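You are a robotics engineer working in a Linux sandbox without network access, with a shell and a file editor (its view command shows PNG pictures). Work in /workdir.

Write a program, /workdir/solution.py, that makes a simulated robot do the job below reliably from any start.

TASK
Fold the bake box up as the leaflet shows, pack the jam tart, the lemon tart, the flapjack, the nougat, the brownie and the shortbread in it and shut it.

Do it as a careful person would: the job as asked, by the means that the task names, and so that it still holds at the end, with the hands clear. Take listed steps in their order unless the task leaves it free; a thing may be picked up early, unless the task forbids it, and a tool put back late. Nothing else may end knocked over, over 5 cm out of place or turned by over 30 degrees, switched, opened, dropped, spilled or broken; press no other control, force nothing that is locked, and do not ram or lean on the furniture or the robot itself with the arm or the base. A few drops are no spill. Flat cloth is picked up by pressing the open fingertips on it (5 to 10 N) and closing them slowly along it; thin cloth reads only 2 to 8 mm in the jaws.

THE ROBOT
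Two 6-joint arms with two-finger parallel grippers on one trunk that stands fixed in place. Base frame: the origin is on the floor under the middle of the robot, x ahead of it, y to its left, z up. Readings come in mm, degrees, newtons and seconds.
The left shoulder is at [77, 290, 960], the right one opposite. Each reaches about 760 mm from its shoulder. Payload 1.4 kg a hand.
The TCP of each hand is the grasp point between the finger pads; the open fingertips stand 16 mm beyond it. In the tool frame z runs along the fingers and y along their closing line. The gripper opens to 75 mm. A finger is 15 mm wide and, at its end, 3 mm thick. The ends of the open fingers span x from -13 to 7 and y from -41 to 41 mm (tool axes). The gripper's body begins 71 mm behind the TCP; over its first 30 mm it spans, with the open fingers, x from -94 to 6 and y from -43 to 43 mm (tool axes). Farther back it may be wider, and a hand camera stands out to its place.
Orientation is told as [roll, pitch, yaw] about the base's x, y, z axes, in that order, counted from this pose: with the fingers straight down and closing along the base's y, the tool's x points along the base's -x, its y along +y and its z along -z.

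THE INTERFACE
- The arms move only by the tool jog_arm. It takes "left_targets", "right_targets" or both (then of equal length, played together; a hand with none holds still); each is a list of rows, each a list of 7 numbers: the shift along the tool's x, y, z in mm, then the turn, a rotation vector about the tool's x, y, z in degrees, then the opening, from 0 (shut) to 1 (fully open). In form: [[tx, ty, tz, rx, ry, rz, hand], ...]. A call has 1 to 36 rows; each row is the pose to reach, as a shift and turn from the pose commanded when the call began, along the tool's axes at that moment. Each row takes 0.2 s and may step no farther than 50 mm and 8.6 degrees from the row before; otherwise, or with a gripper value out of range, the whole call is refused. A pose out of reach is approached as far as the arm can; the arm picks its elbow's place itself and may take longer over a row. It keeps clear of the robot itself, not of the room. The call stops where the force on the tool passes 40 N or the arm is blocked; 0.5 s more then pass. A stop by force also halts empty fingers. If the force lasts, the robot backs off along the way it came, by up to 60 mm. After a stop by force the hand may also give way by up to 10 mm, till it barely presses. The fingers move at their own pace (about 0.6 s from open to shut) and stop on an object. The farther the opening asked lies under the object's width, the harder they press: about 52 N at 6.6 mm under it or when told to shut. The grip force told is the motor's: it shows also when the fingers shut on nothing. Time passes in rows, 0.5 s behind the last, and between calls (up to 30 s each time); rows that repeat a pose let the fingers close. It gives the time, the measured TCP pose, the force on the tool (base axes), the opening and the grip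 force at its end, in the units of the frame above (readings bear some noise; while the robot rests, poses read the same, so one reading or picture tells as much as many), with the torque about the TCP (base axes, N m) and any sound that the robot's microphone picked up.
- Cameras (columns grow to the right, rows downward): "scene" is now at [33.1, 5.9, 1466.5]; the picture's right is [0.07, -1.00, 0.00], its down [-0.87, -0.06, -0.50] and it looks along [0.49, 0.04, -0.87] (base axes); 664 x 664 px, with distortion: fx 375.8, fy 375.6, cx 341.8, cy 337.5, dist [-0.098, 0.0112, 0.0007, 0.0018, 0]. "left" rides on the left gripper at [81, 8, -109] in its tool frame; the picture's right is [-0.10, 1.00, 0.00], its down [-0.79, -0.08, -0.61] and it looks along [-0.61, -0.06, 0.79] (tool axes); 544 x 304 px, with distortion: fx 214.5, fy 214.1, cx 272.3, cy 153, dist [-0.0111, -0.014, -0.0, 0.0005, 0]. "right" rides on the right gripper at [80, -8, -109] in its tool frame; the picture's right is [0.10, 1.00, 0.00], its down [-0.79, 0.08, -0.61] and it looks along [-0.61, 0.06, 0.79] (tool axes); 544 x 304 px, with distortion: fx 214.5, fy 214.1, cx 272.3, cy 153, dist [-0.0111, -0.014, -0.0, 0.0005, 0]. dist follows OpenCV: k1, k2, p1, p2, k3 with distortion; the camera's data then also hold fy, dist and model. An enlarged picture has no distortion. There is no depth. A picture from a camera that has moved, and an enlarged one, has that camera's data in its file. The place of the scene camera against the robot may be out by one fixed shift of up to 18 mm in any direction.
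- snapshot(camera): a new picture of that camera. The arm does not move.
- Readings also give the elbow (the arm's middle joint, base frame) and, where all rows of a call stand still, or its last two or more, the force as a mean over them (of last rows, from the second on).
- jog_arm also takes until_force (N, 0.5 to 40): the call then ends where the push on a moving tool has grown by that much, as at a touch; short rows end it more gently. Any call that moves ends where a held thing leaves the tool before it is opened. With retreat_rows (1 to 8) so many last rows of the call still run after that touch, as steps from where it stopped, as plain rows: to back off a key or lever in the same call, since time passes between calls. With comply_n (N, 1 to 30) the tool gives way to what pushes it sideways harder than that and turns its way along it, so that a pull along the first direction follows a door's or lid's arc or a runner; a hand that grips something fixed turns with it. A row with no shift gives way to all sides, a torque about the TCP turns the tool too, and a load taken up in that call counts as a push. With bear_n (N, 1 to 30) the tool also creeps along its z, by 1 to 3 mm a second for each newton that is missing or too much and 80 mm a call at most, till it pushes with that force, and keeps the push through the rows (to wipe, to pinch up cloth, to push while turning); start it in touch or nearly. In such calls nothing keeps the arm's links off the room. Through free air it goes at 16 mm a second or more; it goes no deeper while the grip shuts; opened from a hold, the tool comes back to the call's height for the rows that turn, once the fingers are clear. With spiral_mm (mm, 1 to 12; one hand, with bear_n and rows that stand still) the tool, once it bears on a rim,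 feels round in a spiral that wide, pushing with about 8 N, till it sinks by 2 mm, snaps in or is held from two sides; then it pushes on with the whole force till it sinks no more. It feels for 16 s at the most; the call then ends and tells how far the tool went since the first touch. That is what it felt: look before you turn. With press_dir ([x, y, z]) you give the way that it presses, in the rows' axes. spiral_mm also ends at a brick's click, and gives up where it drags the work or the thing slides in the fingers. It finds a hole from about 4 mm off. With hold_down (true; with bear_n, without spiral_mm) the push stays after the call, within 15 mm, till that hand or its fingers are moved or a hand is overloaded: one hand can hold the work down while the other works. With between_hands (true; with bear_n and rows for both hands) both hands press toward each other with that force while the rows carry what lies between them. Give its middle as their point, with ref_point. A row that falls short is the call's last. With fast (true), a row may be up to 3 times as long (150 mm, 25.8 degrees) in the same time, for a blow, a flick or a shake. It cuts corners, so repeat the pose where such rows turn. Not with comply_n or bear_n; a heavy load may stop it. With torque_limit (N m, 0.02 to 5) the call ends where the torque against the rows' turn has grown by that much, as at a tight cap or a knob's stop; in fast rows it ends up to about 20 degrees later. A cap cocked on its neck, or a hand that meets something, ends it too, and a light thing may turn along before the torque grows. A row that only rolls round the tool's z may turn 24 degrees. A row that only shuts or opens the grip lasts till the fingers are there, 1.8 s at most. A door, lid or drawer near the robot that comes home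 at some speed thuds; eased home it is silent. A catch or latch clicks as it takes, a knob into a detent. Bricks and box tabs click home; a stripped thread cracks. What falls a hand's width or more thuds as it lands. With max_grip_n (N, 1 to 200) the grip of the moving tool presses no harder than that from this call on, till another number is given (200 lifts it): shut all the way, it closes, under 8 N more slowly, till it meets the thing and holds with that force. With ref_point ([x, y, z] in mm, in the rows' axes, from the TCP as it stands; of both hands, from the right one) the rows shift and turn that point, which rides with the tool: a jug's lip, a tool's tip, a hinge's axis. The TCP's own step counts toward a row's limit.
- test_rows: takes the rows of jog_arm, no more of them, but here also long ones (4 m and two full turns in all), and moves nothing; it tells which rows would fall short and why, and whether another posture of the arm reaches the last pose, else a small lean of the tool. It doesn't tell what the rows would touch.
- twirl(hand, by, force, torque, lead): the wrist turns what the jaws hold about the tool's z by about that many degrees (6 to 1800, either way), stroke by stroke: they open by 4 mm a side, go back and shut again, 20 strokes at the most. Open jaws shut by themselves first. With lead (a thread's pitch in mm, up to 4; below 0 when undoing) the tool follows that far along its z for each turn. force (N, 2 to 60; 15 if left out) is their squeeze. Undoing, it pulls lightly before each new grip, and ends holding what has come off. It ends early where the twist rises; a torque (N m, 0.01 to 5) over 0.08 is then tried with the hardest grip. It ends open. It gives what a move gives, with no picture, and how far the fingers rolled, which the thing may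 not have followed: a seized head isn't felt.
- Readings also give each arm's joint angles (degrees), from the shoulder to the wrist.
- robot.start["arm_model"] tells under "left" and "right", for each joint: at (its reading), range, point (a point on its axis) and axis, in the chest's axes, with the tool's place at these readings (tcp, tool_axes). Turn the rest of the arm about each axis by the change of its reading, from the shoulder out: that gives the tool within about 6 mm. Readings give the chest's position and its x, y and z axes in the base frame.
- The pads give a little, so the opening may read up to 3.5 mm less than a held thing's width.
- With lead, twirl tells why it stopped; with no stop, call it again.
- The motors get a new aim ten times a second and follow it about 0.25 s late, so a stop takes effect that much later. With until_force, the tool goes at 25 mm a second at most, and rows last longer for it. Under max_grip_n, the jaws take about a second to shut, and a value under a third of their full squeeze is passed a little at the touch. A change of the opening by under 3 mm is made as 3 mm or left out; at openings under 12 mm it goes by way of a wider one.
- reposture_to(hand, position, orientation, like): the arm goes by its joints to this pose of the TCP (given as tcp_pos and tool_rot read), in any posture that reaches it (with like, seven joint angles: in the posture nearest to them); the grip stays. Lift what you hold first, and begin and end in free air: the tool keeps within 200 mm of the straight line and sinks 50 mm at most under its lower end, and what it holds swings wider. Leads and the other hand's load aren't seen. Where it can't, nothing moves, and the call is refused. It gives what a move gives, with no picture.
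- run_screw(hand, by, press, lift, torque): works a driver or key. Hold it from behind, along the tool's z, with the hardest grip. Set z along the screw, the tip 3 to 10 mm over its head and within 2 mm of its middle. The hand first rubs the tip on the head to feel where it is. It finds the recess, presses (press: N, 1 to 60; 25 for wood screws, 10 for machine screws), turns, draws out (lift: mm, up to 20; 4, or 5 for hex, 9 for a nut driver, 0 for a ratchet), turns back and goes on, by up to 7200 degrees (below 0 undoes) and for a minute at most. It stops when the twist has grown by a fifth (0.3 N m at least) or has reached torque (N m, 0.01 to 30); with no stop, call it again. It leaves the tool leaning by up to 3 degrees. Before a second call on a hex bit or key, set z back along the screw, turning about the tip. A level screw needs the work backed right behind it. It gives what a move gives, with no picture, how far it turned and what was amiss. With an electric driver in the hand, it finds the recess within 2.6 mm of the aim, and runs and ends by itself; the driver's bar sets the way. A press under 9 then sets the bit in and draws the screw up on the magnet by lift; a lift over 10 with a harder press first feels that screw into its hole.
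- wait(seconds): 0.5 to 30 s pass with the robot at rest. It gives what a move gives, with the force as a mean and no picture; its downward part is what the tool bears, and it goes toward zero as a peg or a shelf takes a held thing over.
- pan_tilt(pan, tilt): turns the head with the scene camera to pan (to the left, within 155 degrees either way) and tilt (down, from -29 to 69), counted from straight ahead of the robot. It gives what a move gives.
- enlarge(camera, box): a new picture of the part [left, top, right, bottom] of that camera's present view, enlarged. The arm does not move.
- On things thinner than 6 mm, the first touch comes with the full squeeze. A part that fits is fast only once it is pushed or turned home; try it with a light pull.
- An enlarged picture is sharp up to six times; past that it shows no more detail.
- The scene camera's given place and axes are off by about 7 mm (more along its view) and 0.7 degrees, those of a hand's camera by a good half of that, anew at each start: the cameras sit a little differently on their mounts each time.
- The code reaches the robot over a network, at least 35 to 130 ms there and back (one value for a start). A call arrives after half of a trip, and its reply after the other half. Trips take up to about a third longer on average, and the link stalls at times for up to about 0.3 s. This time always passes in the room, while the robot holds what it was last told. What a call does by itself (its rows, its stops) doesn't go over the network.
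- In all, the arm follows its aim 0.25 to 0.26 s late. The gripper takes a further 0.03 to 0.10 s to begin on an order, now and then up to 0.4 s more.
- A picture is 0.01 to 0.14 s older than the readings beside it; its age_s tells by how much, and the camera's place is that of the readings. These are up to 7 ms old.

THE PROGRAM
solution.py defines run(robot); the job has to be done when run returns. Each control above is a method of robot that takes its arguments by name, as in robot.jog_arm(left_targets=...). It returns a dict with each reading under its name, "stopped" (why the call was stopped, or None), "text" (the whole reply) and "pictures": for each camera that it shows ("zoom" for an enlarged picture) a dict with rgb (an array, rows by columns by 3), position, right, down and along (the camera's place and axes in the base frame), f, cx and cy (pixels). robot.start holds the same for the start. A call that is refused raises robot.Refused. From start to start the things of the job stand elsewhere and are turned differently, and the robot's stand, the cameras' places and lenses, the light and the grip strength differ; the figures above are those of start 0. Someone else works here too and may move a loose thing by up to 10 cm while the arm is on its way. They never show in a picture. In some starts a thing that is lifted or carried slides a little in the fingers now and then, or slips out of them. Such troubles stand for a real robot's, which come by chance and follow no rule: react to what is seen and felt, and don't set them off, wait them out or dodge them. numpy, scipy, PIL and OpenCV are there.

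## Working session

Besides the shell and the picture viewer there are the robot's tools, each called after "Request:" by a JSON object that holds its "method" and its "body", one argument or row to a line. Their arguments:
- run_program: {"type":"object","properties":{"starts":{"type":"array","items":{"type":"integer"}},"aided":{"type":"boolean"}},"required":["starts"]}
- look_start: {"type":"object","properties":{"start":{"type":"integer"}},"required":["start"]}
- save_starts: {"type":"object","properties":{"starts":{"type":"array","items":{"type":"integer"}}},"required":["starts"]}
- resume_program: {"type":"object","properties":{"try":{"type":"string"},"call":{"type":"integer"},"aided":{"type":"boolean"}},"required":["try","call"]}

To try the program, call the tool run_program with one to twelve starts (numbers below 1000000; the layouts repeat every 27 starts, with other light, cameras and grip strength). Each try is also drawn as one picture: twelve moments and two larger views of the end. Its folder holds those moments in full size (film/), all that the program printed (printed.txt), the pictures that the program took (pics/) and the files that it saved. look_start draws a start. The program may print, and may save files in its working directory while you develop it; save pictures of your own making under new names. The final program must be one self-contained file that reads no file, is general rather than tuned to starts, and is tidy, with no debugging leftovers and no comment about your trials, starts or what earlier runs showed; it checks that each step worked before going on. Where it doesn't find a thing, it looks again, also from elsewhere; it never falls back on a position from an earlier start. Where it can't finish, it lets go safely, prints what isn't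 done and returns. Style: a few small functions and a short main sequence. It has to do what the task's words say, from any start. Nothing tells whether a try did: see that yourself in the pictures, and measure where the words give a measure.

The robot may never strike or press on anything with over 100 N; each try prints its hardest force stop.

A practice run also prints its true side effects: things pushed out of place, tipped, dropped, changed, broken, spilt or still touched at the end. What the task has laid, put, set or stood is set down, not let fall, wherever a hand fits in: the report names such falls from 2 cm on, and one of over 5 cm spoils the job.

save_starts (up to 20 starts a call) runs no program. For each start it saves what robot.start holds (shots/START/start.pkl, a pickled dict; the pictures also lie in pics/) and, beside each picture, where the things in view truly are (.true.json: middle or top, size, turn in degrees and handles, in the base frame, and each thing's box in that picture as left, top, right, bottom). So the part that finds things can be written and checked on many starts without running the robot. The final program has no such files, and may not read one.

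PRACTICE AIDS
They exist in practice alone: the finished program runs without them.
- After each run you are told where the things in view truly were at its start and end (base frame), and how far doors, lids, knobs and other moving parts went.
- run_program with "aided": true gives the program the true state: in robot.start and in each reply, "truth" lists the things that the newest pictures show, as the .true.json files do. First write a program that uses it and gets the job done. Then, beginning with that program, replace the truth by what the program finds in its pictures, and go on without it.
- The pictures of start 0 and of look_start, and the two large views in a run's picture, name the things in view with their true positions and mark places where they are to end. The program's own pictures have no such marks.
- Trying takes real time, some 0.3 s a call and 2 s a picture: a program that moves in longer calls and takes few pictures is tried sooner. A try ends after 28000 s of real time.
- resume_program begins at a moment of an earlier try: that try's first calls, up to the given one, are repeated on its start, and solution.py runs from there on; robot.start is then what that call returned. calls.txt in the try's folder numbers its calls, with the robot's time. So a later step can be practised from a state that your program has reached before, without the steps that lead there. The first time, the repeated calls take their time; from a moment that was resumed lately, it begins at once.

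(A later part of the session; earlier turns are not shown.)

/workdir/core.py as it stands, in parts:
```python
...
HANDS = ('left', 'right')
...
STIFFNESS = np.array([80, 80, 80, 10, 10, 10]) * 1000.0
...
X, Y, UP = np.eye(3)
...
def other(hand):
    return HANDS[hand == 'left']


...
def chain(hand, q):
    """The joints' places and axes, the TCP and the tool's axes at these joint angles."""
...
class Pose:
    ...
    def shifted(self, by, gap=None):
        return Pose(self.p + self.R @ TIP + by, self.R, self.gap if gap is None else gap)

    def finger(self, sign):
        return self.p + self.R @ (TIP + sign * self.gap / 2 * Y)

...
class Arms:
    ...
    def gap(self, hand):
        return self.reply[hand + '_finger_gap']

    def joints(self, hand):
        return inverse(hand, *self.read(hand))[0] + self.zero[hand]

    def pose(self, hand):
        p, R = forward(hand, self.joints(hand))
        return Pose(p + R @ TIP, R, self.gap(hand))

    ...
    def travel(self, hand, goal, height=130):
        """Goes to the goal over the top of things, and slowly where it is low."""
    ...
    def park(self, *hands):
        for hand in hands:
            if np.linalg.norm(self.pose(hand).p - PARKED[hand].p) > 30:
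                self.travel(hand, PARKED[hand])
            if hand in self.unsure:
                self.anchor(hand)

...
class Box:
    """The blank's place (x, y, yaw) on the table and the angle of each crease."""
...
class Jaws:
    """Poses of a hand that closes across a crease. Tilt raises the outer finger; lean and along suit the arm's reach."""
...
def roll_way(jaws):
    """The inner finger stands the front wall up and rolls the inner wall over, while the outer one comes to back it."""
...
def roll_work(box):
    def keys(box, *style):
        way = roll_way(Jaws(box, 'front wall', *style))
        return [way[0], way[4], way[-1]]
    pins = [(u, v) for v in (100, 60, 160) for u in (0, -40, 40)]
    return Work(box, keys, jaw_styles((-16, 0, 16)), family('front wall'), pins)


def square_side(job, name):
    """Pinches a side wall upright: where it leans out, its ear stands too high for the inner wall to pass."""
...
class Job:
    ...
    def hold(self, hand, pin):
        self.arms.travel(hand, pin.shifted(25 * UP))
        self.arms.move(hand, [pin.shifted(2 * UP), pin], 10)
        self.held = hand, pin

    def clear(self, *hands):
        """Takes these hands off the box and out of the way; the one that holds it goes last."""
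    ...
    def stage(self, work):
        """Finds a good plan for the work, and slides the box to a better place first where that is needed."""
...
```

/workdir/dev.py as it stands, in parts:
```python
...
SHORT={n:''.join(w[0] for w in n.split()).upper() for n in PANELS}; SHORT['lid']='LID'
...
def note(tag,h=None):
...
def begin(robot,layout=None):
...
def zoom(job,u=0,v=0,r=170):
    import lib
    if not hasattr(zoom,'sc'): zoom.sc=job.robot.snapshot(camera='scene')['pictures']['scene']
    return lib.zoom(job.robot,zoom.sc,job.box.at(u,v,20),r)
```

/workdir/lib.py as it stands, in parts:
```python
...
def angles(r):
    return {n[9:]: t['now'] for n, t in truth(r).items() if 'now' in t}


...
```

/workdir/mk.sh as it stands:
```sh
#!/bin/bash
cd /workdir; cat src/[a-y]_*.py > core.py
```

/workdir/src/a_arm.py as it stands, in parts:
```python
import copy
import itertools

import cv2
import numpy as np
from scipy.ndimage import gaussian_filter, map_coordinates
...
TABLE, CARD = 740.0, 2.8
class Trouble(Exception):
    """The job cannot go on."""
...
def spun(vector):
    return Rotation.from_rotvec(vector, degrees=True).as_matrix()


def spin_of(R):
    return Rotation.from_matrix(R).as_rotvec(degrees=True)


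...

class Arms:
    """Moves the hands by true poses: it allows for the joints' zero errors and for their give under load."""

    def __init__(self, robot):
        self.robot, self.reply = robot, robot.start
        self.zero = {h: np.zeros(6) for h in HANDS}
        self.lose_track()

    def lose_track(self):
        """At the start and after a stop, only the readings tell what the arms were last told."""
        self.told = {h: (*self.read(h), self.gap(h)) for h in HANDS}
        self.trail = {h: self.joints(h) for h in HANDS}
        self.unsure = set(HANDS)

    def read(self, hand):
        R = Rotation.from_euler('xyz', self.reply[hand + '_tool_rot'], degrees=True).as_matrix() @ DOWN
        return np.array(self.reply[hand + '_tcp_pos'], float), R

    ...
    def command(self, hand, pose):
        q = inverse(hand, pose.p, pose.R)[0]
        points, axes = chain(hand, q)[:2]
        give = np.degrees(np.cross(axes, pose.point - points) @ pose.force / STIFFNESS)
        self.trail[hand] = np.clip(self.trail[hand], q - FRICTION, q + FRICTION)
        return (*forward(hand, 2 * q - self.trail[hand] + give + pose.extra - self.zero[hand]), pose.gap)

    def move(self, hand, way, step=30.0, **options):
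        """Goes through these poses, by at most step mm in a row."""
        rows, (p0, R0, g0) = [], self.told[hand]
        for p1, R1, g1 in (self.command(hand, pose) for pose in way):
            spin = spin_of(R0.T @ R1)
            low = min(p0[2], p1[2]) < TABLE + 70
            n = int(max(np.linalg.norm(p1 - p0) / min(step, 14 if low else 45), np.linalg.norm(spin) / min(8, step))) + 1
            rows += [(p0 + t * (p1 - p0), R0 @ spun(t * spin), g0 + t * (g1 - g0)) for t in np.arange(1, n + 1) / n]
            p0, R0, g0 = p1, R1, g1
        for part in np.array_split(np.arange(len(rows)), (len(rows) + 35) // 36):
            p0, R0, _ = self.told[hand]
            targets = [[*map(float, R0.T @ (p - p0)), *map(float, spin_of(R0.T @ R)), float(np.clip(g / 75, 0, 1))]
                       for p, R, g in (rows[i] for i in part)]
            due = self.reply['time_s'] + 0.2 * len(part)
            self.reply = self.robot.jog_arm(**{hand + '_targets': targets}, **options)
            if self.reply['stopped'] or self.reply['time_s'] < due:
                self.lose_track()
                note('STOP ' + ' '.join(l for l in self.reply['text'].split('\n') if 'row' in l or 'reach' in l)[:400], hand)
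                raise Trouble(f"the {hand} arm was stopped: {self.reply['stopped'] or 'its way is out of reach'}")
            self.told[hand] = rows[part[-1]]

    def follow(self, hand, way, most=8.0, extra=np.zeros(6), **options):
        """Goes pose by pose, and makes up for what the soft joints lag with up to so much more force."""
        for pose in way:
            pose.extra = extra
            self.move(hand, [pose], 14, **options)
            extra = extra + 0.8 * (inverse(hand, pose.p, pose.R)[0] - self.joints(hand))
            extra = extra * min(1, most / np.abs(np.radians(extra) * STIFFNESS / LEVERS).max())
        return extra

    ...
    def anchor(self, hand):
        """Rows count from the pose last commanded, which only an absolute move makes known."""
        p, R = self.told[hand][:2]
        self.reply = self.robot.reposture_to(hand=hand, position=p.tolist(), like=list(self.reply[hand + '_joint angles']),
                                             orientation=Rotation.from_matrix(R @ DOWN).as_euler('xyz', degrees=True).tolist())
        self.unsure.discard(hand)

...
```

```bash
cd /workdir; cat src/e_fold.py src/h_job.py; ls runs | tail -5; ls my; cat lib.py | head -60
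```

```text
PRESS = 25
FLAPS = {'left side': 47.2, 'right side': 47.2, 'wall top': 50.6, 'front wall': 53, 'left lid wing': 38, 'right lid wing': 38, 'lid flap': 38}


def flap_work(box, name):
    def keys(box, *style):
        jaws = Jaws(box, name, *style)
        return [jaws(20, CARD, -3, 75), jaws(30, CARD, 38, 25)]
    return Work(box, keys, jaw_styles((-16, 0, 16) if 'wall' in name else (-30, 0, 30)), family(name))


def nip_stroke(arms, hand, jaws, depth, length, rest, top):
    """One fingertip pins the card down while the other nips the flap's edge, and the hand tilts to lift it."""
    span, height = polar(X, Y, rest)[:2] * length
    arms.move(hand, [jaws(depth, CARD, -2.5, span + depth, (0, PRESS), squeeze=13, share=0.3)] * 5, max_grip_n=12)
    if arms.gap(hand) < span + depth - 11:
        return
    inside = arms.gap(hand) - span

    def chord(tilt):
        run, rise = polar(X, Y, tilt)[:2] * inside
        return run + np.sqrt(max(length ** 2 - (rise + height) ** 2, 400))
    steps = [(-2.5, 0.2), (-2.5, 0.1), (-2, 0), (-1, 0), (0, 0), (1, 0), (2.5, 0)] if rest < 8 else [(-1, 0.1), (1, 0)]
    steps += [(tilt, 0) for tilt in np.r_[np.arange(4, top, 3.5), [top] * 12]]
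    arms.move(hand, [jaws(depth, CARD, tilt, chord(tilt), (0, PRESS), squeeze=8, share=share) for tilt, share in steps])
    note('  stroke %.1f/%.1f chord %.1f' % (inside, depth, chord(top)), hand)
    arms.move(hand, [jaws(depth, CARD, top / 2, min(75, chord(top) + 10), (0, 14)), jaws(depth, CARD, 0, 75, (0, 7))], 12)


def overfold(arms, hand, jaws, depth, length, peak, force):
    """Shuts the jaws on a raised flap, folds it far past upright and presses it down, as the card springs back by almost half."""
    arms.move(hand, [jaws(depth, CARD, 0, gap, (0, 18)) for gap in np.r_[np.arange(72, depth + 4, -4), [depth + 4] * 2]], max_grip_n=10)
    if arms.gap(hand) > depth + 9:
        arms.move(hand, [jaws(depth, CARD, 0, 75, (0, 7))], 12)
        return False
    way = [jaws(depth, CARD, tilt, (depth * np.sin(np.radians(angle)) + 2) / np.cos(np.radians(angle - 90 - tilt)), (0, 18), share=0.3)
           for angle, tilt in zip(np.linspace(95, peak, 10), np.linspace(3, 36, 10))]
    radius = 0.62 * depth
    press = [jaws(*(radius * polar(-X, Y, angle) + 3 * Y)[:2], tilt, way[-1].gap, (0, load), finger=1)
             for angle, tilt, load in ((peak - 4, 28, force / 2), (peak + 2, 15, force), (peak - 6, 33, 5))]
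    firm = bool(radius > 0.6 * length)
    arms.move(hand, way + (press[:2] if firm else way[-1:]), max_grip_n=20)
    arms.wait(5 if firm else 1)
    note('  over %.1f %s' % (way[-1].gap, arms.reply[hand + '_force']), hand)
    arms.move(hand, press[2:] * firm + [jaws(depth, CARD, 30, depth + 8, (0, 6)), jaws(depth, CARD, 15, 72, (0, 4)), jaws(depth, 8, 0, 75)], 14)
    return True


def fold_flap(job, name, peak, wanted):
    """Folds a flap with one hand until it rests at the wanted angle; with no peak, it is only raised."""
    arms, length = job.arms, FLAPS[name]
    hand, style, _ = job.stage(flap_work(job.box, name))
    arms.travel(hand, Jaws(job.box, name, *style)(22, 22, -2.5, 75))
    locked = 36
    for _ in range(10):
        job.look(hand, name)
        rest, jaws = job.box.bend(name), Jaws(job.box, name, *style)
        if rest >= wanted:
            return
        nip = not peak or rest < locked
        depth = min(69 - length * np.cos(np.radians(rest)), 30 if nip else 1.27 * length)
        arms.move(hand, [jaws(depth, 22, -2.5, 75), jaws(depth, 7, -2.5, 75)] + [jaws(depth, -1, -2.5, 75)] * 2
                  + [jaws(depth, CARD, -2.5, 75, (0, PRESS if nip else 18), share=0.3 * nip)] * 2, 10)
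        if nip:
            nip_stroke(arms, hand, jaws, depth, length, rest, 26 if rest < 8 else 36)
        elif not overfold(arms, hand, jaws, depth, length, peak, 34):
            locked = min(rest + 4, 55)
        arms.move(hand, [jaws(depth, 22, -2.5, 75)], 12)
    raise Trouble(f'the {name} does not stay up')


def ear_pose(box, name, angle, face, spin, toward, tilt):
    """The rear one of two fingers astride an ear touches it at this angle. The fingers' straight edge, which turns along
    by the share spin, and their lean are told as angles of the ear."""
    def heading(a):
        return np.degrees(np.arctan2(*polar(out, inward, a)[1::-1]))
    crease, out, inward = box.crease(name)
    along = np.cross(out, inward)
    crease = crease + along * (TABLE + 14 - crease[2]) / along[2]
    edge = face + spin * np.clip(angle, 0, 70)
    R = aim(heading(toward), tilt, heading(edge) + 180 - heading(toward))
    rear = np.sign(R[:, 1] @ polar(out, inward, edge + (90 if face > 45 else -90)))
    finger = (HAND[FINGER_SIDE == rear] - TIP) @ R.T
    ray, push = polar(out, inward, angle), polar(out, inward, angle + 90)
    push = unit(push * [1, 1, 0])
    low, high = (np.max(finger[finger[:, 2] < height] @ push) for height in (8, 40))
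    tip = crease + 42 * ray - (high + CARD / 2) * push
    pose = Pose([*tip[:2], TABLE + 13 + 34 * max(0, rear * R[2, 1])], R, 34, push * np.clip(angle / 100, 0, 1.3), TIP + 17 * rear * Y)
    pose.overhang, pose.clear = high - low, pose.shifted(-19 * push)
    return pose


def ear_work(box, name):
    """Pushed high up, an ear tips its side over and jams on the floor, so the fingertip has to lead."""
    def keys(box, *style):
        return [ear_pose(box, name, 0, *style).clear, ear_pose(box, name, 70, *style), ear_pose(box, name, 148, *style)]
    turns = [(180, 0), (180, 0.6), (150, 0), (120, 0), (90, 0.5), (0, 1), (20, 1)]
    leans = [(0, 0)] + list(itertools.product(range(0, 360, 30), (12, 24, 36)))
    styles = {style: 0.2 * ear_pose(box, name, 148, *style).overhang + 0.15 * style[3] + 2 * style[1]
              for style in (a + b for a in turns for b in leans)
              if max(ear_pose(box, name, angle, *style).overhang for angle in (5, 30, 55)) < 2}
    pins = [(u, v) for v in (0, 100, -115, 160, 215) for u in (-40, 40)]
    return Work(box, keys, styles, [name], pins)


def fold_ear(job, name):
    """Sweeps an ear round until it rests square to its side."""
    hand, style, pin = job.stage(ear_work(job.box, name))
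    job.hold(other(hand), pin)
    peak = 148
    for _ in range(3):
        job.arms.travel(hand, ear_pose(job.box, name, job.box.angles[name], *style).clear.shifted(50 * UP), 70)
        job.look(hand, name)
        way = [ear_pose(job.box, name, angle, *style) for angle in np.linspace(job.box.angles[name], peak, 14)]
        job.arms.move(hand, [way[0].clear.shifted(45 * UP), way[0].clear, way[0].clear] + way + way[-1:], 14)
        job.arms.wait(8)
        note('  over %s' % (job.arms.pose(hand).p - way[-1].p), hand)
        back = [ear_pose(job.box, name, angle, *style).shifted(0 * UP) for angle in np.linspace(peak, 65, 7)]
        job.arms.move(hand, back + [back[-1].shifted(55 * UP)], 14)
        job.look(hand, name)
        if job.box.angles[name] > 76:
            return
        peak += min(1.5 * (87 - job.box.angles[name]), 15)
    raise Trouble(f'the {name} does not stay folded')


def carry_pose(jaws, fold, wall, gap, force=0):
    """The jaws hold the inner wall, which rested at the angle fold, and the front wall stands at the angle wall."""
    lean = min(90 - fold, 45) * (1 - wall / 90)
    tip = CARD / 2 * Y + 47.2 * polar(-X, Y, wall) + 28 * polar(-X, Y, np.interp(wall, [0, 10], [fold, 90 - lean]))
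    return jaws(*tip[:2], -lean, gap, force * polar(-Y, X, wall)[:2], finger=0)


def carry_work(box):
    def keys(box, *style):
        return [carry_pose(Jaws(box, 'front wall', *style), box.bend('wall top'), wall, 28) for wall in (0, 45, 90)]
    return Work(box, keys, jaw_styles((-16, 0, 16)), family('front wall'), [(u, v) for v in (20, 35) for u in (0, -25, 25)])


def raise_front(job):
    """Takes the raised inner wall by its faces and carries the front wall up with it."""
    hand, style, pin = job.stage(carry_work(job.box))
    job.hold(other(hand), pin)
    start = carry_pose(Jaws(job.box, 'front wall', *style), job.box.bend('wall top'), 0, 28)
    job.arms.travel(hand, start.shifted(-50 * start.R[:, 2]), 100)
    job.look(hand, 'wall top')
    jaws, fold = Jaws(job.box, 'front wall', *style), job.box.bend('wall top')
    start = carry_pose(jaws, fold, 0, 28)
    job.arms.move(hand, [start.shifted(-50 * start.R[:, 2]), start] + [start.shifted(0 * UP, 0)] * 5, 12, max_grip_n=30)
    note('  pinched', hand)
    way = [carry_pose(jaws, fold, wall, 0, min(5, wall / 4)) for wall in np.linspace(5, 92, 16)]
    job.arms.move(hand, way + way[-1:] * 12)
    note('  carried', hand)
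    back = [carry_pose(jaws, fold, wall, gap, force) for wall, gap, force in ((80, 0, 3), (68, 0, 1.5), (58, 0, 0), (58, 30, 0), (58, 30, 0))]
    job.arms.move(hand, back + [back[-1].shifted(-45 * back[-1].R[:, 2])], 12)
    job.look(hand, 'front wall', 'wall top')


def roll_way(jaws):
    """The inner finger stands the front wall up and rolls the inner wall over, while the outer one comes to back it."""
    way = []
    for wall, fold, tilt, play, inward, down in (
            (32, 20, 50, 0, 0, 0), (50, 33, 50, 0, 0.5, 0), (68, 45, 50, 0, 1, 0), (80, 55, 52, 5, 1.5, 0.5), (82, 68, 52, 3, 1.5, 2), (83, 82, 46, 2, 1.5, 4),
            (84, 96, 38, 1, 1.5, 6), (84, 111, 30, 0, 2, 7), (85, 125, 22, 0, 2.5, 7), (86, 139, 15, 0, 3, 6), (87, 153, 9, 0, 4, 4),
            (88, 167, 4, 0, 4, 3), (89, 180, 0, 0, 4, 2)):
        top, flap = polar(-X, Y, wall + min(fold, 45 + fold / 4)), polar(-X, Y, wall + fold)
        tip = CARD / 2 * (Y - polar(Y, X, wall + fold)) + 47.2 * polar(-X, Y, wall) + 6.7 * top + 25 * flap
        gap = (tip @ polar(Y, X, wall) + CARD / 2) / np.sin(np.radians(wall + tilt)) + play
        way.append(jaws(*tip[:2], -tilt, gap if wall > 75 else 20, (inward, down)))
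    return way


def roll_work(box):
    def keys(box, *style):
        way = roll_way(Jaws(box, 'front wall', *style))
        return [way[0], way[4], way[-1]]
    pins = [(u, v) for v in (100, 60, 160) for u in (0, -40, 40)]
    return Work(box, keys, jaw_styles((-16, 0, 16)), family('front wall'), pins)


def square_side(job, name):
    """Pinches a side wall upright: where it leans out, its ear stands too high for the inner wall to pass."""
    styles = {(name, sign, lean): 0.15 * abs(lean) for sign in (1, -1) for lean in (-30, -15, 0, 15, 30)}
    hand, style, _ = job.stage(Work(job.box, lambda *style: [grip_pose(*style)], styles, family(name)))
    job.arms.travel(hand, grip_pose(job.box, *style).shifted(50 * UP))
    job.look(hand, name)
    jaws = Jaws(job.box, *style, 0)
    way = [jaws(-5, 72, 0, 38, finger=0), jaws(-2, 22, 0, 38, finger=0)] + [jaws(1.5, 22, 4, 0, finger=0)] * 12
    job.arms.move(hand, way, 14, max_grip_n=12)
    note('  squared', hand)
    job.arms.move(hand, [jaws(1, 22, 2, 10, finger=0), way[1], way[1], way[0]], 14)
    job.look(hand, name)


class Job:
    """The robot, what it knows of the box and the table, and the hand that holds the box down."""

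    def __init__(self, robot):
        self.robot, self.arms = robot, Arms(robot)
        self.box = self.floor = self.held = None

    def hold(self, hand, pin):
        self.arms.travel(hand, pin.shifted(25 * UP))
        self.arms.move(hand, [pin.shifted(2 * UP), pin], 10)
        self.held = hand, pin

    def clear(self, *hands):
        """Takes these hands off the box and out of the way; the one that holds it goes last."""
        holder, pin = self.held or (None, None)
        self.arms.park(*(hand for hand in hands if hand != holder))
        if holder in hands:
            self.held = None
            self.arms.move(holder, [pin.shifted(0 * UP), pin.shifted(30 * UP)], 12)
            self.arms.park(holder)

    def slide(self, place, hand, grip):
        """Takes the box by a side wall and slides it to the place."""
        self.clear(other(hand))
        self.arms.travel(hand, grip_pose(self.box, *grip).shifted(50 * UP))
        self.look(hand)
        start, pose = self.box.place, grip_pose(self.box, *grip)
        self.arms.move(hand, [pose.shifted(50 * UP), pose] + [pose.shifted(0 * UP, 1.6)] * 4, 14, max_grip_n=12)
        way = [grip_pose(self.box.but(place=start + t * (place - start)), *grip) for t in np.linspace(0, 1, 12)]
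        self.arms.move(hand, [pose.shifted(0 * UP, 1.6) for pose in way + way[-1:]], 12)
        note('  slid', hand)
        self.arms.move(hand, [way[-1]] * 3 + [way[-1].shifted(50 * UP)], 14)
        self.box = self.box.but(place=place)
        self.look(hand)

    def stage(self, work):
        """Finds a good plan for the work, and slides the box to a better place first where that is needed."""
        if self.held:
            self.clear(*HANDS)
        for _ in range(3):
            plan = plan_here(work, self.box)
            if plan[0] > 15 or max(self.box.angles['left side'], self.box.angles['right side']) < 70:
                break
            score, *move = plan_move(work, self.box, self.floor)
            note('plan %.0f -> %.0f %s' % (plan[0], score, move))
            if score < plan[0] + 4:
                break
            self.slide(*move)
        else:
            plan = plan_here(work, self.box)
        note('plan %.0f %s %s' % plan[:3])
        if plan[0] < 0:
            raise Trouble('no hand reaches the box there')
        self.clear(*(HANDS if plan[3] else [other(plan[1])]))
        return plan[1:]
046_start18
047_start18
048_start18
049_start18
050_start18
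cal.pkl
cal1.py
cal2.py
cal3.py
draw.py
exp_fold.py
f2.py
f3.py
feas.py
kin.py
m0.jpg
m1.jpg
m2.jpg
ov.py
rect.png
rect.py
src_v1
t1.py
t2.py
t3.py
t4.py
t5.py
tips.py
top.py
v.jpg
v1.jpg
import json
import numpy as np
import cv2
from scipy.spatial.transform import Rotation as Rot
np.set_printoptions(precision=1, suppress=True, linewidth=200)

DOWN = np.diag([-1.0, 1.0, -1.0])
HANDS = ('left', 'right')
TABLE = 740.0


def rot(axis, deg):
    axis = np.asarray(axis, float)
    return Rot.from_rotvec(np.radians(deg) * axis / np.linalg.norm(axis)).as_matrix()


def rx(d): return rot([1, 0, 0], d)
def ry(d): return rot([0, 1, 0], d)
def rz(d): return rot([0, 0, 1], d)


def aim(azimuth=0, tilt=0, roll=0):
    """Fingers lean by tilt toward azimuth; roll turns the hand about them (seen from above, counter-clockwise)."""
    return rz(azimuth) @ ry(-tilt) @ rz(roll) @ DOWN


def rpy(R):
    return Rot.from_matrix(R @ DOWN.T).as_euler('xyz', degrees=True)


def from_rpy(a):
    return Rot.from_euler('xyz', a, degrees=True).as_matrix() @ DOWN


def rotvec(R):
    return np.degrees(Rot.from_matrix(R).as_rotvec())


def ik(hand, p, R):
    """Joint angles (azimuth, shoulder, elbow, pitch, yaw, roll) and the least distance to a joint's limit."""
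    base = np.array([60, 300 if hand == 'left' else -300, 960.0])
    w = p - 166.3 * R[:, 2] - 44 * R[:, 0] - base
    az = np.degrees(np.arctan2(w[1], w[0]))
    Rl = rz(-az) @ R
    z = Rl[:, 2]
    yaw = np.degrees(np.arcsin(np.clip(z[1], -1, 1)))
    pitch = np.degrees(np.arctan2(-z[2], z[0]))
    if pitch < -90: pitch += 360
    r = np.hypot(w[0], w[1]) - 20 - 74 * np.cos(np.radians(pitch))
    h = w[2] + 74 * np.sin(np.radians(pitch))
    d = np.hypot(r, h)
    a, b = 264.0, 252.2
    if d > a + b - 1e-6:
        return np.zeros(6), -(d - a - b) - 10
    j2 = 90 - np.degrees(np.arctan2(h, r) + np.arccos((a * a + d * d - b * b) / (2 * a * d)))
    j4 = 180 - np.degrees(np.arccos((a * a + b * b - d * d) / (2 * a * b))) + 13.76
    j5 = pitch - (j2 + j4 - 90)
    M = (ry(pitch) @ rz(yaw) @ ry(90)).T @ Rl
    roll = np.degrees(np.arctan2(M[1, 0], M[0, 0]))
    q = np.array([az, j2, j4, j5, yaw, roll])
```

```bash
cd /workdir; cat runs/050_start18/printed.txt; cat runs/050_start18/calls.txt | cut -c1-110 | tail -60; ls runs/050_start18 runs/050_start18/pics | head -60
```

```text
545 plan 25 left ('left side', -1, 0) LBE 90 RBE 89 LS 82 [385 210  19   0] 
551   look [-1.5  2.   0.5] LFE 79 FW 44 WT 28  
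556   squared LS 92 LFE 89 [391 212  19   0] g 2.8 f 13
558   look LS 88 LFE 85  
558 plan 25 left ('right side', 1, 0)   
561   look [-0.4  1.2 -0.5] RS 79 RFE 83  
566   squared RS 92 RFE 89 FW 43 [389 211  19   0] g 2.8 f 13
568   look RS 86 RFE 83  
568 plan 0 -> 25 [array([350., 150.,   0.]), 'left', ('right side', 1, 0)]   
571   look [-2.2  1.4 -0.8]   
580   slid RS 88 [354 151   0   0] g 2.3 f 28
582   look RS 86  
582 plan 24 right (-1, 0, 16)   
598   look [-2.5 -0.6 -3.2]   
600 down   g 20.0 f 0
601 1 g20 e 1 1 F -0 -0 WT 34 FW 50  g 20.0 f 0
603 2 g20 e -0 0 F 1 -0 WT 44 FW 67 LFE 87 RFE 86  g 20.0 f 0
604 3 g41 e 1 2 F 1 0 WT 50 IW 3 FW 80 RFE 88  g 40.7 f 0
605 4 g45 e 2 -0 F -1 1 WT 62 IW 5 FW 81 LFE 89  g 43.7 f 1
606 5 g43 e 1 -2 F -2 2 WT 74 IW 8  g 43.9 f 1
607 6 g40 e -1 -2 F -1 4 WT 83  g 41.2 f 1
608 7 g35 e -1 -1 F 1 6 WT 94 IW 11 FW 84  g 34.3 f 1
610 STOP stopped in row 1 (right hand): the held thing left the tool; the commanded pose is now the measured one WT 92 IW 15 [355 155   0   0] g 30.6 f 2
the right arm was stopped: stopped in row 1 (right hand): the held thing left the tool; the commanded pose is now the measured one
624   look  [353 185  -1   0] 
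167 488.1 s jog_arm
168 490.3 s jog_arm
169 490.4 s snapshot
170 498.1 s jog_arm
171 505.1 s jog_arm
172 507.5 s jog_arm
173 513.5 s jog_arm
174 513.6 s snapshot
175 518.3 s jog_arm
176 525.1 s jog_arm
177 528.7 s jog_arm
178 528.8 s snapshot
179 534.0 s jog_arm
180 536.4 s jog_arm
181 543.5 s jog_arm
182 543.5 s snapshot
183 543.6 s snapshot
184 543.7 s enlarge
185 544.6 s reposture_to
186 545.4 s reposture_to
187 551.4 s jog_arm
188 551.5 s snapshot
189 556.0 s jog_arm
190 558.0 s jog_arm
191 558.1 s snapshot
192 561.3 s jog_arm
193 561.4 s snapshot
194 565.9 s jog_arm
195 568.1 s jog_arm
196 568.2 s snapshot
197 571.4 s jog_arm
198 571.5 s snapshot
199 576.5 s jog_arm
200 579.7 s jog_arm
201 581.9 s jog_arm
202 582.0 s snapshot
203 587.7 s jog_arm
204 592.7 s jog_arm
205 594.7 s jog_arm
206 598.5 s jog_arm
207 598.6 s snapshot
208 600.2 s jog_arm
209 601.4 s jog_arm
210 602.6 s jog_arm
211 603.6 s jog_arm
212 603.7 s snapshot
213 603.8 s enlarge
214 604.9 s jog_arm
215 605.9 s jog_arm
216 606.9 s jog_arm
217 607.0 s enlarge
218 608.4 s jog_arm
219 610.0 s jog_arm
220 616.2 s jog_arm
221 617.0 s reposture_to
222 618.4 s jog_arm
223 623.5 s jog_arm
224 624.3 s reposture_to
225 624.3 s snapshot
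226 624.5 s enlarge
runs/050_start18:
calls.txt
film
film.png
look000.pkl
look001.pkl
look002.pkl
look003.pkl
look004.pkl
look005.pkl
look006.pkl
look007.pkl
pics
printed.txt
solution.py

runs/050_start18/pics:
226_zoom.json
226_zoom.png
230_left.json
230_left.png
233_left.json
233_left.png
235_left.json
235_left.png
239_left.json
239_left.png
241_left.json
241_left.png
245_left.json
245_left.png
251_right.json
251_right.png
256_scene.json
256_scene.png
257_zoom.json
257_zoom.png
261_zoom.json
261_zoom.png
269_scene.json
269_scene.png
270_zoom.json
270_zoom.png
```

```bash
cd /workdir; ./mont.py 050_start18 'pics/*zoom.png@-4:' -w 450 -c 2 2>&1 | tail -3; cat mont.py
```

```text
    run=runs[int(tok)] if tok.startswith('-') else [r for r in runs if int(os.path.basename(r).split('_')[0])==int(tok)][0]
                                                                                                               ~~~^^^^^
ValueError: invalid literal for int() with base 10: '050_start18'
#!/usr/bin/env python3
"""mont.py RUN [patterns...] [-w width] [-c cols]  -> my/v.jpg"""
import sys, glob, cv2, numpy as np, os
a=sys.argv[1:]; w=500; c=3
if '-w' in a: i=a.index('-w'); w=int(a[i+1]); del a[i:i+2]
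if '-c' in a: i=a.index('-c'); c=int(a[i+1]); del a[i:i+2]
runs=sorted(glob.glob('/workdir/runs/*'),key=lambda r:int(os.path.basename(r).split('_')[0]))
fs=[]
for tok in a[0].split(','):
    run=runs[int(tok)] if tok.startswith('-') else [r for r in runs if int(os.path.basename(r).split('_')[0])==int(tok)][0]
    for p in (a[1:] or ['pics/*zoom.png']):
        sl=None
        if '@' in p: p,sl=p.split('@')
        g=sorted(glob.glob(run+'/'+p))
        fs+=eval('g[%s]'%sl) if sl else g
ims=[]
for f in fs:
    im=cv2.imread(f); im=cv2.resize(im,(w,int(im.shape[0]*w/im.shape[1])),interpolation=cv2.INTER_AREA)
    cv2.putText(im,(f.split('/')[3][:3]+' ' if ',' in a[0] else '')+os.path.basename(f)[:-4],(3,14),0,.5,(0,255,0),1); ims.append(im)
rows=[]
for i in range(0,len(ims),c):
    r=ims[i:i+c]; h=max(x.shape[0] for x in r)
    r=[np.pad(x,((0,h-x.shape[0]),(0,0),(0,0))) for x in r]
    r=np.hstack(r); rows.append(np.pad(r,((0,0),(0,w*min(c,len(ims))-r.shape[1]),(0,0))))
cv2.imwrite('/workdir/my/v.jpg',np.vstack(rows),[cv2.IMWRITE_JPEG_QUALITY,90]); print(run,len(ims))
```

```bash
cd /workdir; ./mont.py 50 'pics/*zoom.png@-3:' -w 450 -c 3
```

```text
/workdir/runs/050_start18 3
```

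View /workdir/my/v.jpg

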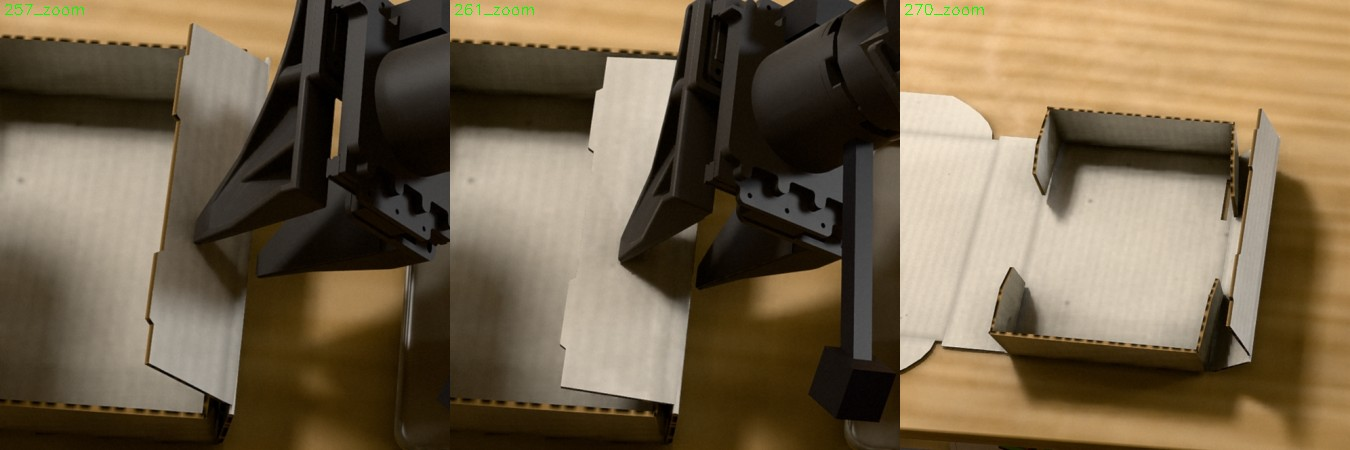

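```bash
cd /workdir; python3 - <<'EOF'
import re
s=open('src/a_arm.py').read()
old=s[s.index("    def move(self, hand, way, step=30.0, **options):"):s.index("    def follow(self")]
new='''    def move(self, hand, way, step=30.0, **options):
        """Goes through these poses, by at most step mm in a row. Card that slips from between the fingers does not end it."""
        rows = [self.command(hand, pose) for pose in way]
        while rows:
            rows = in_steps([self.told[hand]] + rows, step)
            count, (p0, R0, _) = math.ceil(len(rows) / math.ceil(len(rows) / 36)), self.told[hand]
            targets = [[*map(float, R0.T @ (p - p0)), *map(float, spin_of(R0.T @ R)), float(np.clip(g / 75, 0, 1))] for p, R, g in rows[:count]]
            due = self.reply['time_s'] + 0.2 * count
            self.reply = self.robot.jog_arm(**{hand + '_targets': targets}, **options)
            self.told[hand], stop = rows[count - 1], self.reply['stopped']
            if stop or self.reply['time_s'] < due:
                self.lose_track()
                note('STOP ' + ' '.join(l for l in self.reply['text'].split('\\n') if 'row' in l or 'reach' in l)[:90], hand)
                if 'left the tool' not in (stop or ''):
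                    raise Trouble(f"the {hand} arm was stopped: {stop or 'its way is out of reach'}")
                count = int(re.search(r'row (\\d+)', stop + f' row {count}')[1])
            rows = rows[count:]

'''
s=s.replace(old,new)
s=s.replace('''class Arms:
''','''def in_steps(stations, step):
    """The rows (place, axes, opening) that lead from the first station through the others, slowly near the table."""
    rows = []
    for (p0, R0, g0), (p1, R1, g1) in zip(stations, stations[1:]):
        spin, most = spin_of(R0.T @ R1), min(step, 14 if min(p0[2], p1[2]) < TABLE + 70 else 45)
        n = int(max(np.linalg.norm(p1 - p0) / most, np.linalg.norm(spin) / min(8, step))) + 1
        rows += [(p0 + t * (p1 - p0), R0 @ spun(t * spin), g0 + t * (g1 - g0)) for t in np.arange(1, n + 1) / n]
    return rows


class Arms:
''')
s=s.replace("import itertools\n","import itertools\nimport math\nimport re\n")
open('src/a_arm.py','w').write(s)
EOF
./mk.sh; grep -rh "STOP" runs/*/printed.txt | cut -c1-200 | sed 's/^ *[0-9]* //' | sort | uniq -c | sort -rn | head -20; grep -rh -i "left the tool" runs/*/printed.txt | cut -c1-250 | head
```

```text
      1 STOP stopped in row 8 (left hand): the force on the tool passed its limit at 43 N (the readings are from after the stop); the commanded pose is now the measured one   g 74.8 f 0
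      1 STOP stopped in row 6 (left hand): the force on the tool passed its limit at 40 N (the readings are from after the stop); the commanded pose is now the measured one  [407 190 -90   0] g 65.1 f 0
      1 STOP stopped in row 2 (left hand): the force on the tool passed its limit at 43 N (the readings are from after the stop); the commanded pose is now the measured one LBE 66  g 27.8 f 0
      1 STOP stopped in row 14 (left hand): the held thing left the tool; the commanded pose is now the measured one LS 114  g 16.6 f 1
      1 STOP stopped in row 11 (right hand): the force on the tool passed its limit at 143 N (the readings are from after the stop); the commanded pose is now the measured one LFE 62 [400 233 -12   0] g 6
      1 STOP stopped in row 1 (right hand): the held thing left the tool; the commanded pose is now the measured one WT 92 IW 15 [355 155   0   0] g 30.6 f 2
      1 STOP right hand out of reach, approached as far as the arm can: row 2 (row 2: the arm would meet the other arm; short by 26.0 mm and 0.0 degrees) LS 77  g 27.6 f 0
100 STOP stopped in row 14 (left hand): the held thing left the tool; the commanded pose is now the measured one LS 114  g 16.6 f 1
the left arm was stopped: stopped in row 14 (left hand): the held thing left the tool; the commanded pose is now the measured one
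610 STOP stopped in row 1 (right hand): the held thing left the tool; the commanded pose is now the measured one WT 92 IW 15 [355 155   0   0] g 30.6 f 2
the right arm was stopped: stopped in row 1 (right hand): the held thing left the tool; the commanded pose is now the measured one
```

```bash
cd /workdir; cat > solution.py <<'EOF'
import sys; sys.path.insert(0,'/workdir')
from dev import *
def run(robot):
    job=begin(robot,18); A=job.arms
    job.box=Box([385,210,19],{'front wall': 44, 'wall top': 28, 'left side': 82, 'left front ear': 79, 'left back ear': 90, 'right side': 79, 'right front ear': 83, 'right back ear': 89})
    A.park(*HANDS)
    try:
        square_side(job,'left side'); square_side(job,'right side')
        hand,style,pin=job.stage(roll_work(job.box))
        job.hold(other(hand),pin)
        jaws=Jaws(job.box,'front wall',*style); way=roll_way(jaws); off=30*UP+25*jaws.out
        A.travel(hand,way[0].shifted(off),100); job.look(hand)
        jaws=Jaws(job.box,'front wall',*style); way=roll_way(jaws)
        A.move(hand,[way[0].shifted(off),way[0]],12,max_grip_n=30); note('down',hand); x=np.zeros(6)
        for k in range(1,13):
            x=A.follow(hand,way[k:k+1],10,x); e=A.pose(hand).finger(-style[0])-way[k].finger(-style[0])
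            pts,ax,p,R=chain(hand,A.joints(hand)); F=np.linalg.lstsq(np.cross(ax,way[k].point-pts),np.radians(x)*STIFFNESS,rcond=None)[0]+way[k].force
            note('%d g%.0f e %.0f %.0f F %.0f %.0f'%(k,way[k].gap,-e@jaws.out,e[2],-F@jaws.out,-F[2]),hand)
            if k in (8,10,12): zoom(job,0,-70,110)
            if e[2]>18: break
        P=way[-1]; P.gap=3
        if 6<A.gap(hand)<25:
          for F in (20,40):
            A.move(hand,[P]*6,max_grip_n=F); note('pinch',hand); robot.snapshot(camera=hand)
        g=min(75,A.gap(hand)+25)
        A.move(hand,[way[k].shifted(0*UP,g)]*4+[way[k].shifted(60*UP,g)],12); note('off',hand)
    except Trouble as e: print(e)
    job.clear(*HANDS); job.look(None); zoom(job); print({SHORT[n]:round(a) for n,a in job.box.angles.items()})
EOF
```

```text
(no output)
```

Request:
{"method": "resume_program", "body": {
  "try": "049_start18",
  "call": 184,
  "aided": true
}}

```text
start 18: the program ran to its end; ended at 637 s after 52 calls; force stops 0; side effects: none; picture: runs/051_start18/film.png
truly, at the start (base frame, mm): bake box middle [405.0, 189.0, 741.0], turned -89.0 degrees; jam tart middle [385.0, -54.0, 752.0], turned -176.0 degrees; bake box inside top [407.0, 189.0, 743.0], turned -89.0 degrees; lemon tart middle [309.0, -53.0, 752.0], turned 172.0 degrees; flapjack middle [384.0, -129.0, 753.0], turned -177.0 degrees; nougat middle [308.0, -128.0, 754.0], turned 176.0 degrees; brownie middle [383.0, -204.0, 754.0], turned -173.0 degrees; shortbread middle [307.0, -203.0, 752.0], turned 174.0 degrees; baking tray middle [346.0, -129.0, 744.0], turned 179.0 degrees; bake box right front ear middle [304.0, 72.0, 741.0], turned to -0.0 degrees (shut 90.0, open 0.0); bake box front wall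 middle [305.0, 187.0, 741.0], turned to -0.0 degrees (shut 90.0, open 0.0); bake box right side middle [407.0, 73.0, 741.0], turned to 0.0 degrees (shut 90.0, open 0.0); bake box wall top middle [278.0, 186.0, 741.0], turned to -0.0 degrees (shut 90.0, open 0.0); bake box inner wall middle [251.0, 186.0, 741.0], turned to 0.0 degrees (shut 90.0, open 0.0); bake box right back ear middle [507.0, 75.0, 741.0], turned to 0.0 degrees (shut 90.0, open 0.0); bake box left front ear middle [300.0, 302.0, 741.0], turned to -0.0 degrees (shut 90.0, open 0.0)
truly, at the end (base frame, mm): bake box middle [349.0, 163.0, 742.0], turned 0.0 degrees; jam tart middle [385.0, -54.0, 752.0], turned -176.0 degrees; bake box inside top [349.0, 165.0, 743.0], turned 0.0 degrees; lemon tart middle [309.0, -53.0, 752.0], turned 172.0 degrees; flapjack middle [384.0, -129.0, 753.0], turned -177.0 degrees; nougat middle [308.0, -128.0, 754.0], turned 176.0 degrees; brownie middle [383.0, -204.0, 754.0], turned -173.0 degrees; shortbread middle [307.0, -203.0, 752.0], turned 174.0 degrees; bake box left lid wing middle [244.0, 361.0, 742.0], turned to 0.1 degrees (shut 90.0, open 0.0); bake box lid flap middle [349.0, 449.0, 742.0], turned to 0.0 degrees (shut 90.0, open 0.0); bake box lid middle [349.0, 358.0, 741.0], turned to 0.0 degrees (shut 90.0, open 0.0); bake box left back ear middle [284.0, 236.0, 766.0], turned to 89.6 degrees (shut 90.0, open 0.0); bake box back wall middle [349.0, 263.0, 742.0], turned to -0.0 degrees (shut 90.0, open 0.0); bake box right lid wing middle [454.0, 361.0, 742.0], turned to 0.2 degrees (shut 90.0, open 0.0); bake box right back ear middle [416.0, 237.0, 767.0], turned to 89.0 degrees (shut 90.0, open 0.0); bake box left side middle [257.0, 163.0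, 765.0], turned to 88.4 degrees (shut 90.0, open 0.0)
truly, parts that move: bake box right front ear turns from 90 (shut) to 0 (open) degrees: -0 at the start, -0 to 90.6 on the way, 89.5 at the end; bake box front wall turns from 90 (shut) to 0 (open) degrees: -0 at the start, -0 to 89.5 on the way, 50.7 at the end; bake box right side turns from 90 (shut) to 0 (open) degrees: 0 at the start, 0 to 92 on the way, 85.9 at the end; bake box wall top turns from 90 (shut) to 0 (open) degrees: -0 at the start, -0 to 97.8 on the way, 57.1 at the end; bake box inner wall turns from 90 (shut) to 0 (open) degrees: 0 at the start, -1.4 to 60.4 on the way, 32.9 at the end; bake box right back ear turns from 90 (shut) to 0 (open) degrees: 0 at the start, 0 to 89.1 on the way, 89 at the end; bake box left front ear turns from 90 (shut) to 0 (open) degrees: -0 at the start, -0 to 89.7 on the way, 86 at the end; bake box lid flap turns from 90 (shut) to 0 (open) degrees: 0 at the start, 0 to 0 on the way, 0 at the end
545 plan 25 left ('left side', -1, 0) LBE 90 RBE 89 LS 82 [385 210  19   0] 
551   look [-2.1  0.9  0.4] LFE 79 FW 44 WT 28  
556   squared LS 92 LFE 89 FW 43 [392 212  19   0] g 2.8 f 13
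558   look LS 88 LFE 85  
558 plan 25 left ('right side', 1, 0)   
561   look [-0.8 -0.2 -0.5] RS 79 RFE 83  
566   squared RS 92 RFE 89 [390 211  19   0] g 2.8 f 12
568   look RS 86 RFE 83  
568 plan 0 -> 25 [array([350., 150.,   0.]), 'left', ('right side', 1, 0)]   
572   look [-3.2  2.2 -1.3]   
580   slid RS 88 [353 151   0   0] g 2.3 f 28
582   look RS 86  
582 plan 24 right (-1, 0, 16)   
600   look [-2.8 -0.8 -3.8]   
601 down   g 21.2 f 0
603 1 g20 e 1 1 F -1 -1 WT 34 FW 50  g 21.2 f 0
604 2 g20 e 0 1 F 0 -0 IW 2 WT 44 FW 68 LFE 87 RFE 86  g 21.2 f 0
605 3 g41 e 1 3 F 1 1 WT 52 IW 3 FW 78 RFE 88  g 41.2 f 0
606 4 g45 e 1 2 F 1 2 WT 61 IW 5 FW 80 LFE 88  g 44.4 f 1
607 5 g43 e 1 -2 F -1 3 WT 74 IW 9 RFE 89  g 44.4 f 2
608 6 g40 e -1 -3 F -1 4 WT 86 IW 11  g 39.1 f 2
610 7 g35 e -3 -1 F 1 6 WT 93 FW 82  g 33.4 f 1
611 8 g31 e -2 5 F 5 9 WT 90 IW 21  g 30.8 f 3
612 9 g26 e 2 3 F 3 8 WT 97 IW 30 FW 89 LS 90  g 26.2 f 3
613 STOP stopped in row 2 (right hand): the held thing left the tool; the commanded pose is now the IW 44  g 20.9 f 6
613 10 g21 e 1 7 F 6 8   g 20.9 f 6
614 11 g15 e 22 7 F 1 5 IW 59 [354 171   1   0] g 16.1 f 8
615 12 g10 e 25 8 F -2 5   g 15.2 f 32
617 pinch   g 15.2 f 22
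619 pinch   g 15.2 f 32
622 off IW 33 WT 57 FW 51 LFE 86 [349 163   0   0] g 40.0 f 0
636   look LS 88  
{'B': 0, 'FW': 42, 'WT': 28, 'IW': -1, 'BW': 0, 'LID': 0, 'LF': 0, 'LS': 88, 'LFE': 84, 'LBE': 90, 'LLW': 0, 'RS': 86, 'RFE': 83, 'RBE': 89, 'RLW': 0}
```

```bash
cd /workdir; python3 - <<'EOF'
s=open('src/e_fold.py').read()
old=s[s.index("            (32, 20, 50, 0, 0, 0)"):s.index("        top, flap = polar")]
new='''            (32, 20, 50, 0, 0, 0), (50, 33, 50, 0, 0.5, 0), (68, 45, 50, 0, 0.5, 0), (80, 55, 52, 5, 1, 0.5), (82, 68, 52, 3, 0.5, 1.5), (83, 82, 46, 2, 0.5, 3),
            (84, 96, 38, 1, 0.5, 4), (85, 111, 30, -1, 0.5, 4.5), (87, 125, 22, -2, 0.5, 4), (88, 139, 15, -2, 0, 3), (89, 153, 7, -2, 0, 2),
            (89, 167, 0, -2, 0, 1), (89, 180, -2, -2, 0, 0)):
'''
s=s.replace(old,new).replace("6.7 * top + 25 * flap","6.7 * top + 34 * flap")
open('src/e_fold.py','w').write(s)
s=open('src/a_arm.py').read()
s=s.replace('''                count = int(re.search(r'row (\\d+)', stop + f' row {count}')[1])
''','''                count = int(re.search(r'row (\\d+)', stop + f' row {count}')[1])
                self.anchor(hand)
''')
open('src/a_arm.py','w').write(s)
s=open('solution.py').read()
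s=s.replace("x=A.follow(hand,way[k:k+1],10,x)","x=A.follow(hand,way[k:k+1],5,x)").replace("for F in (20,40):","for F in (20,35,60):").replace("if 6<A.gap(hand)<25","if 6<A.gap(hand)<35")
open('solution.py','w').write(s)
EOF
./mk.sh; ./mont.py 51 'pics/*zoom.png@-4:-1' 'pics/*right.png@-1:' -w 450 -c 4
```

```text
/workdir/runs/051_start18 4
```

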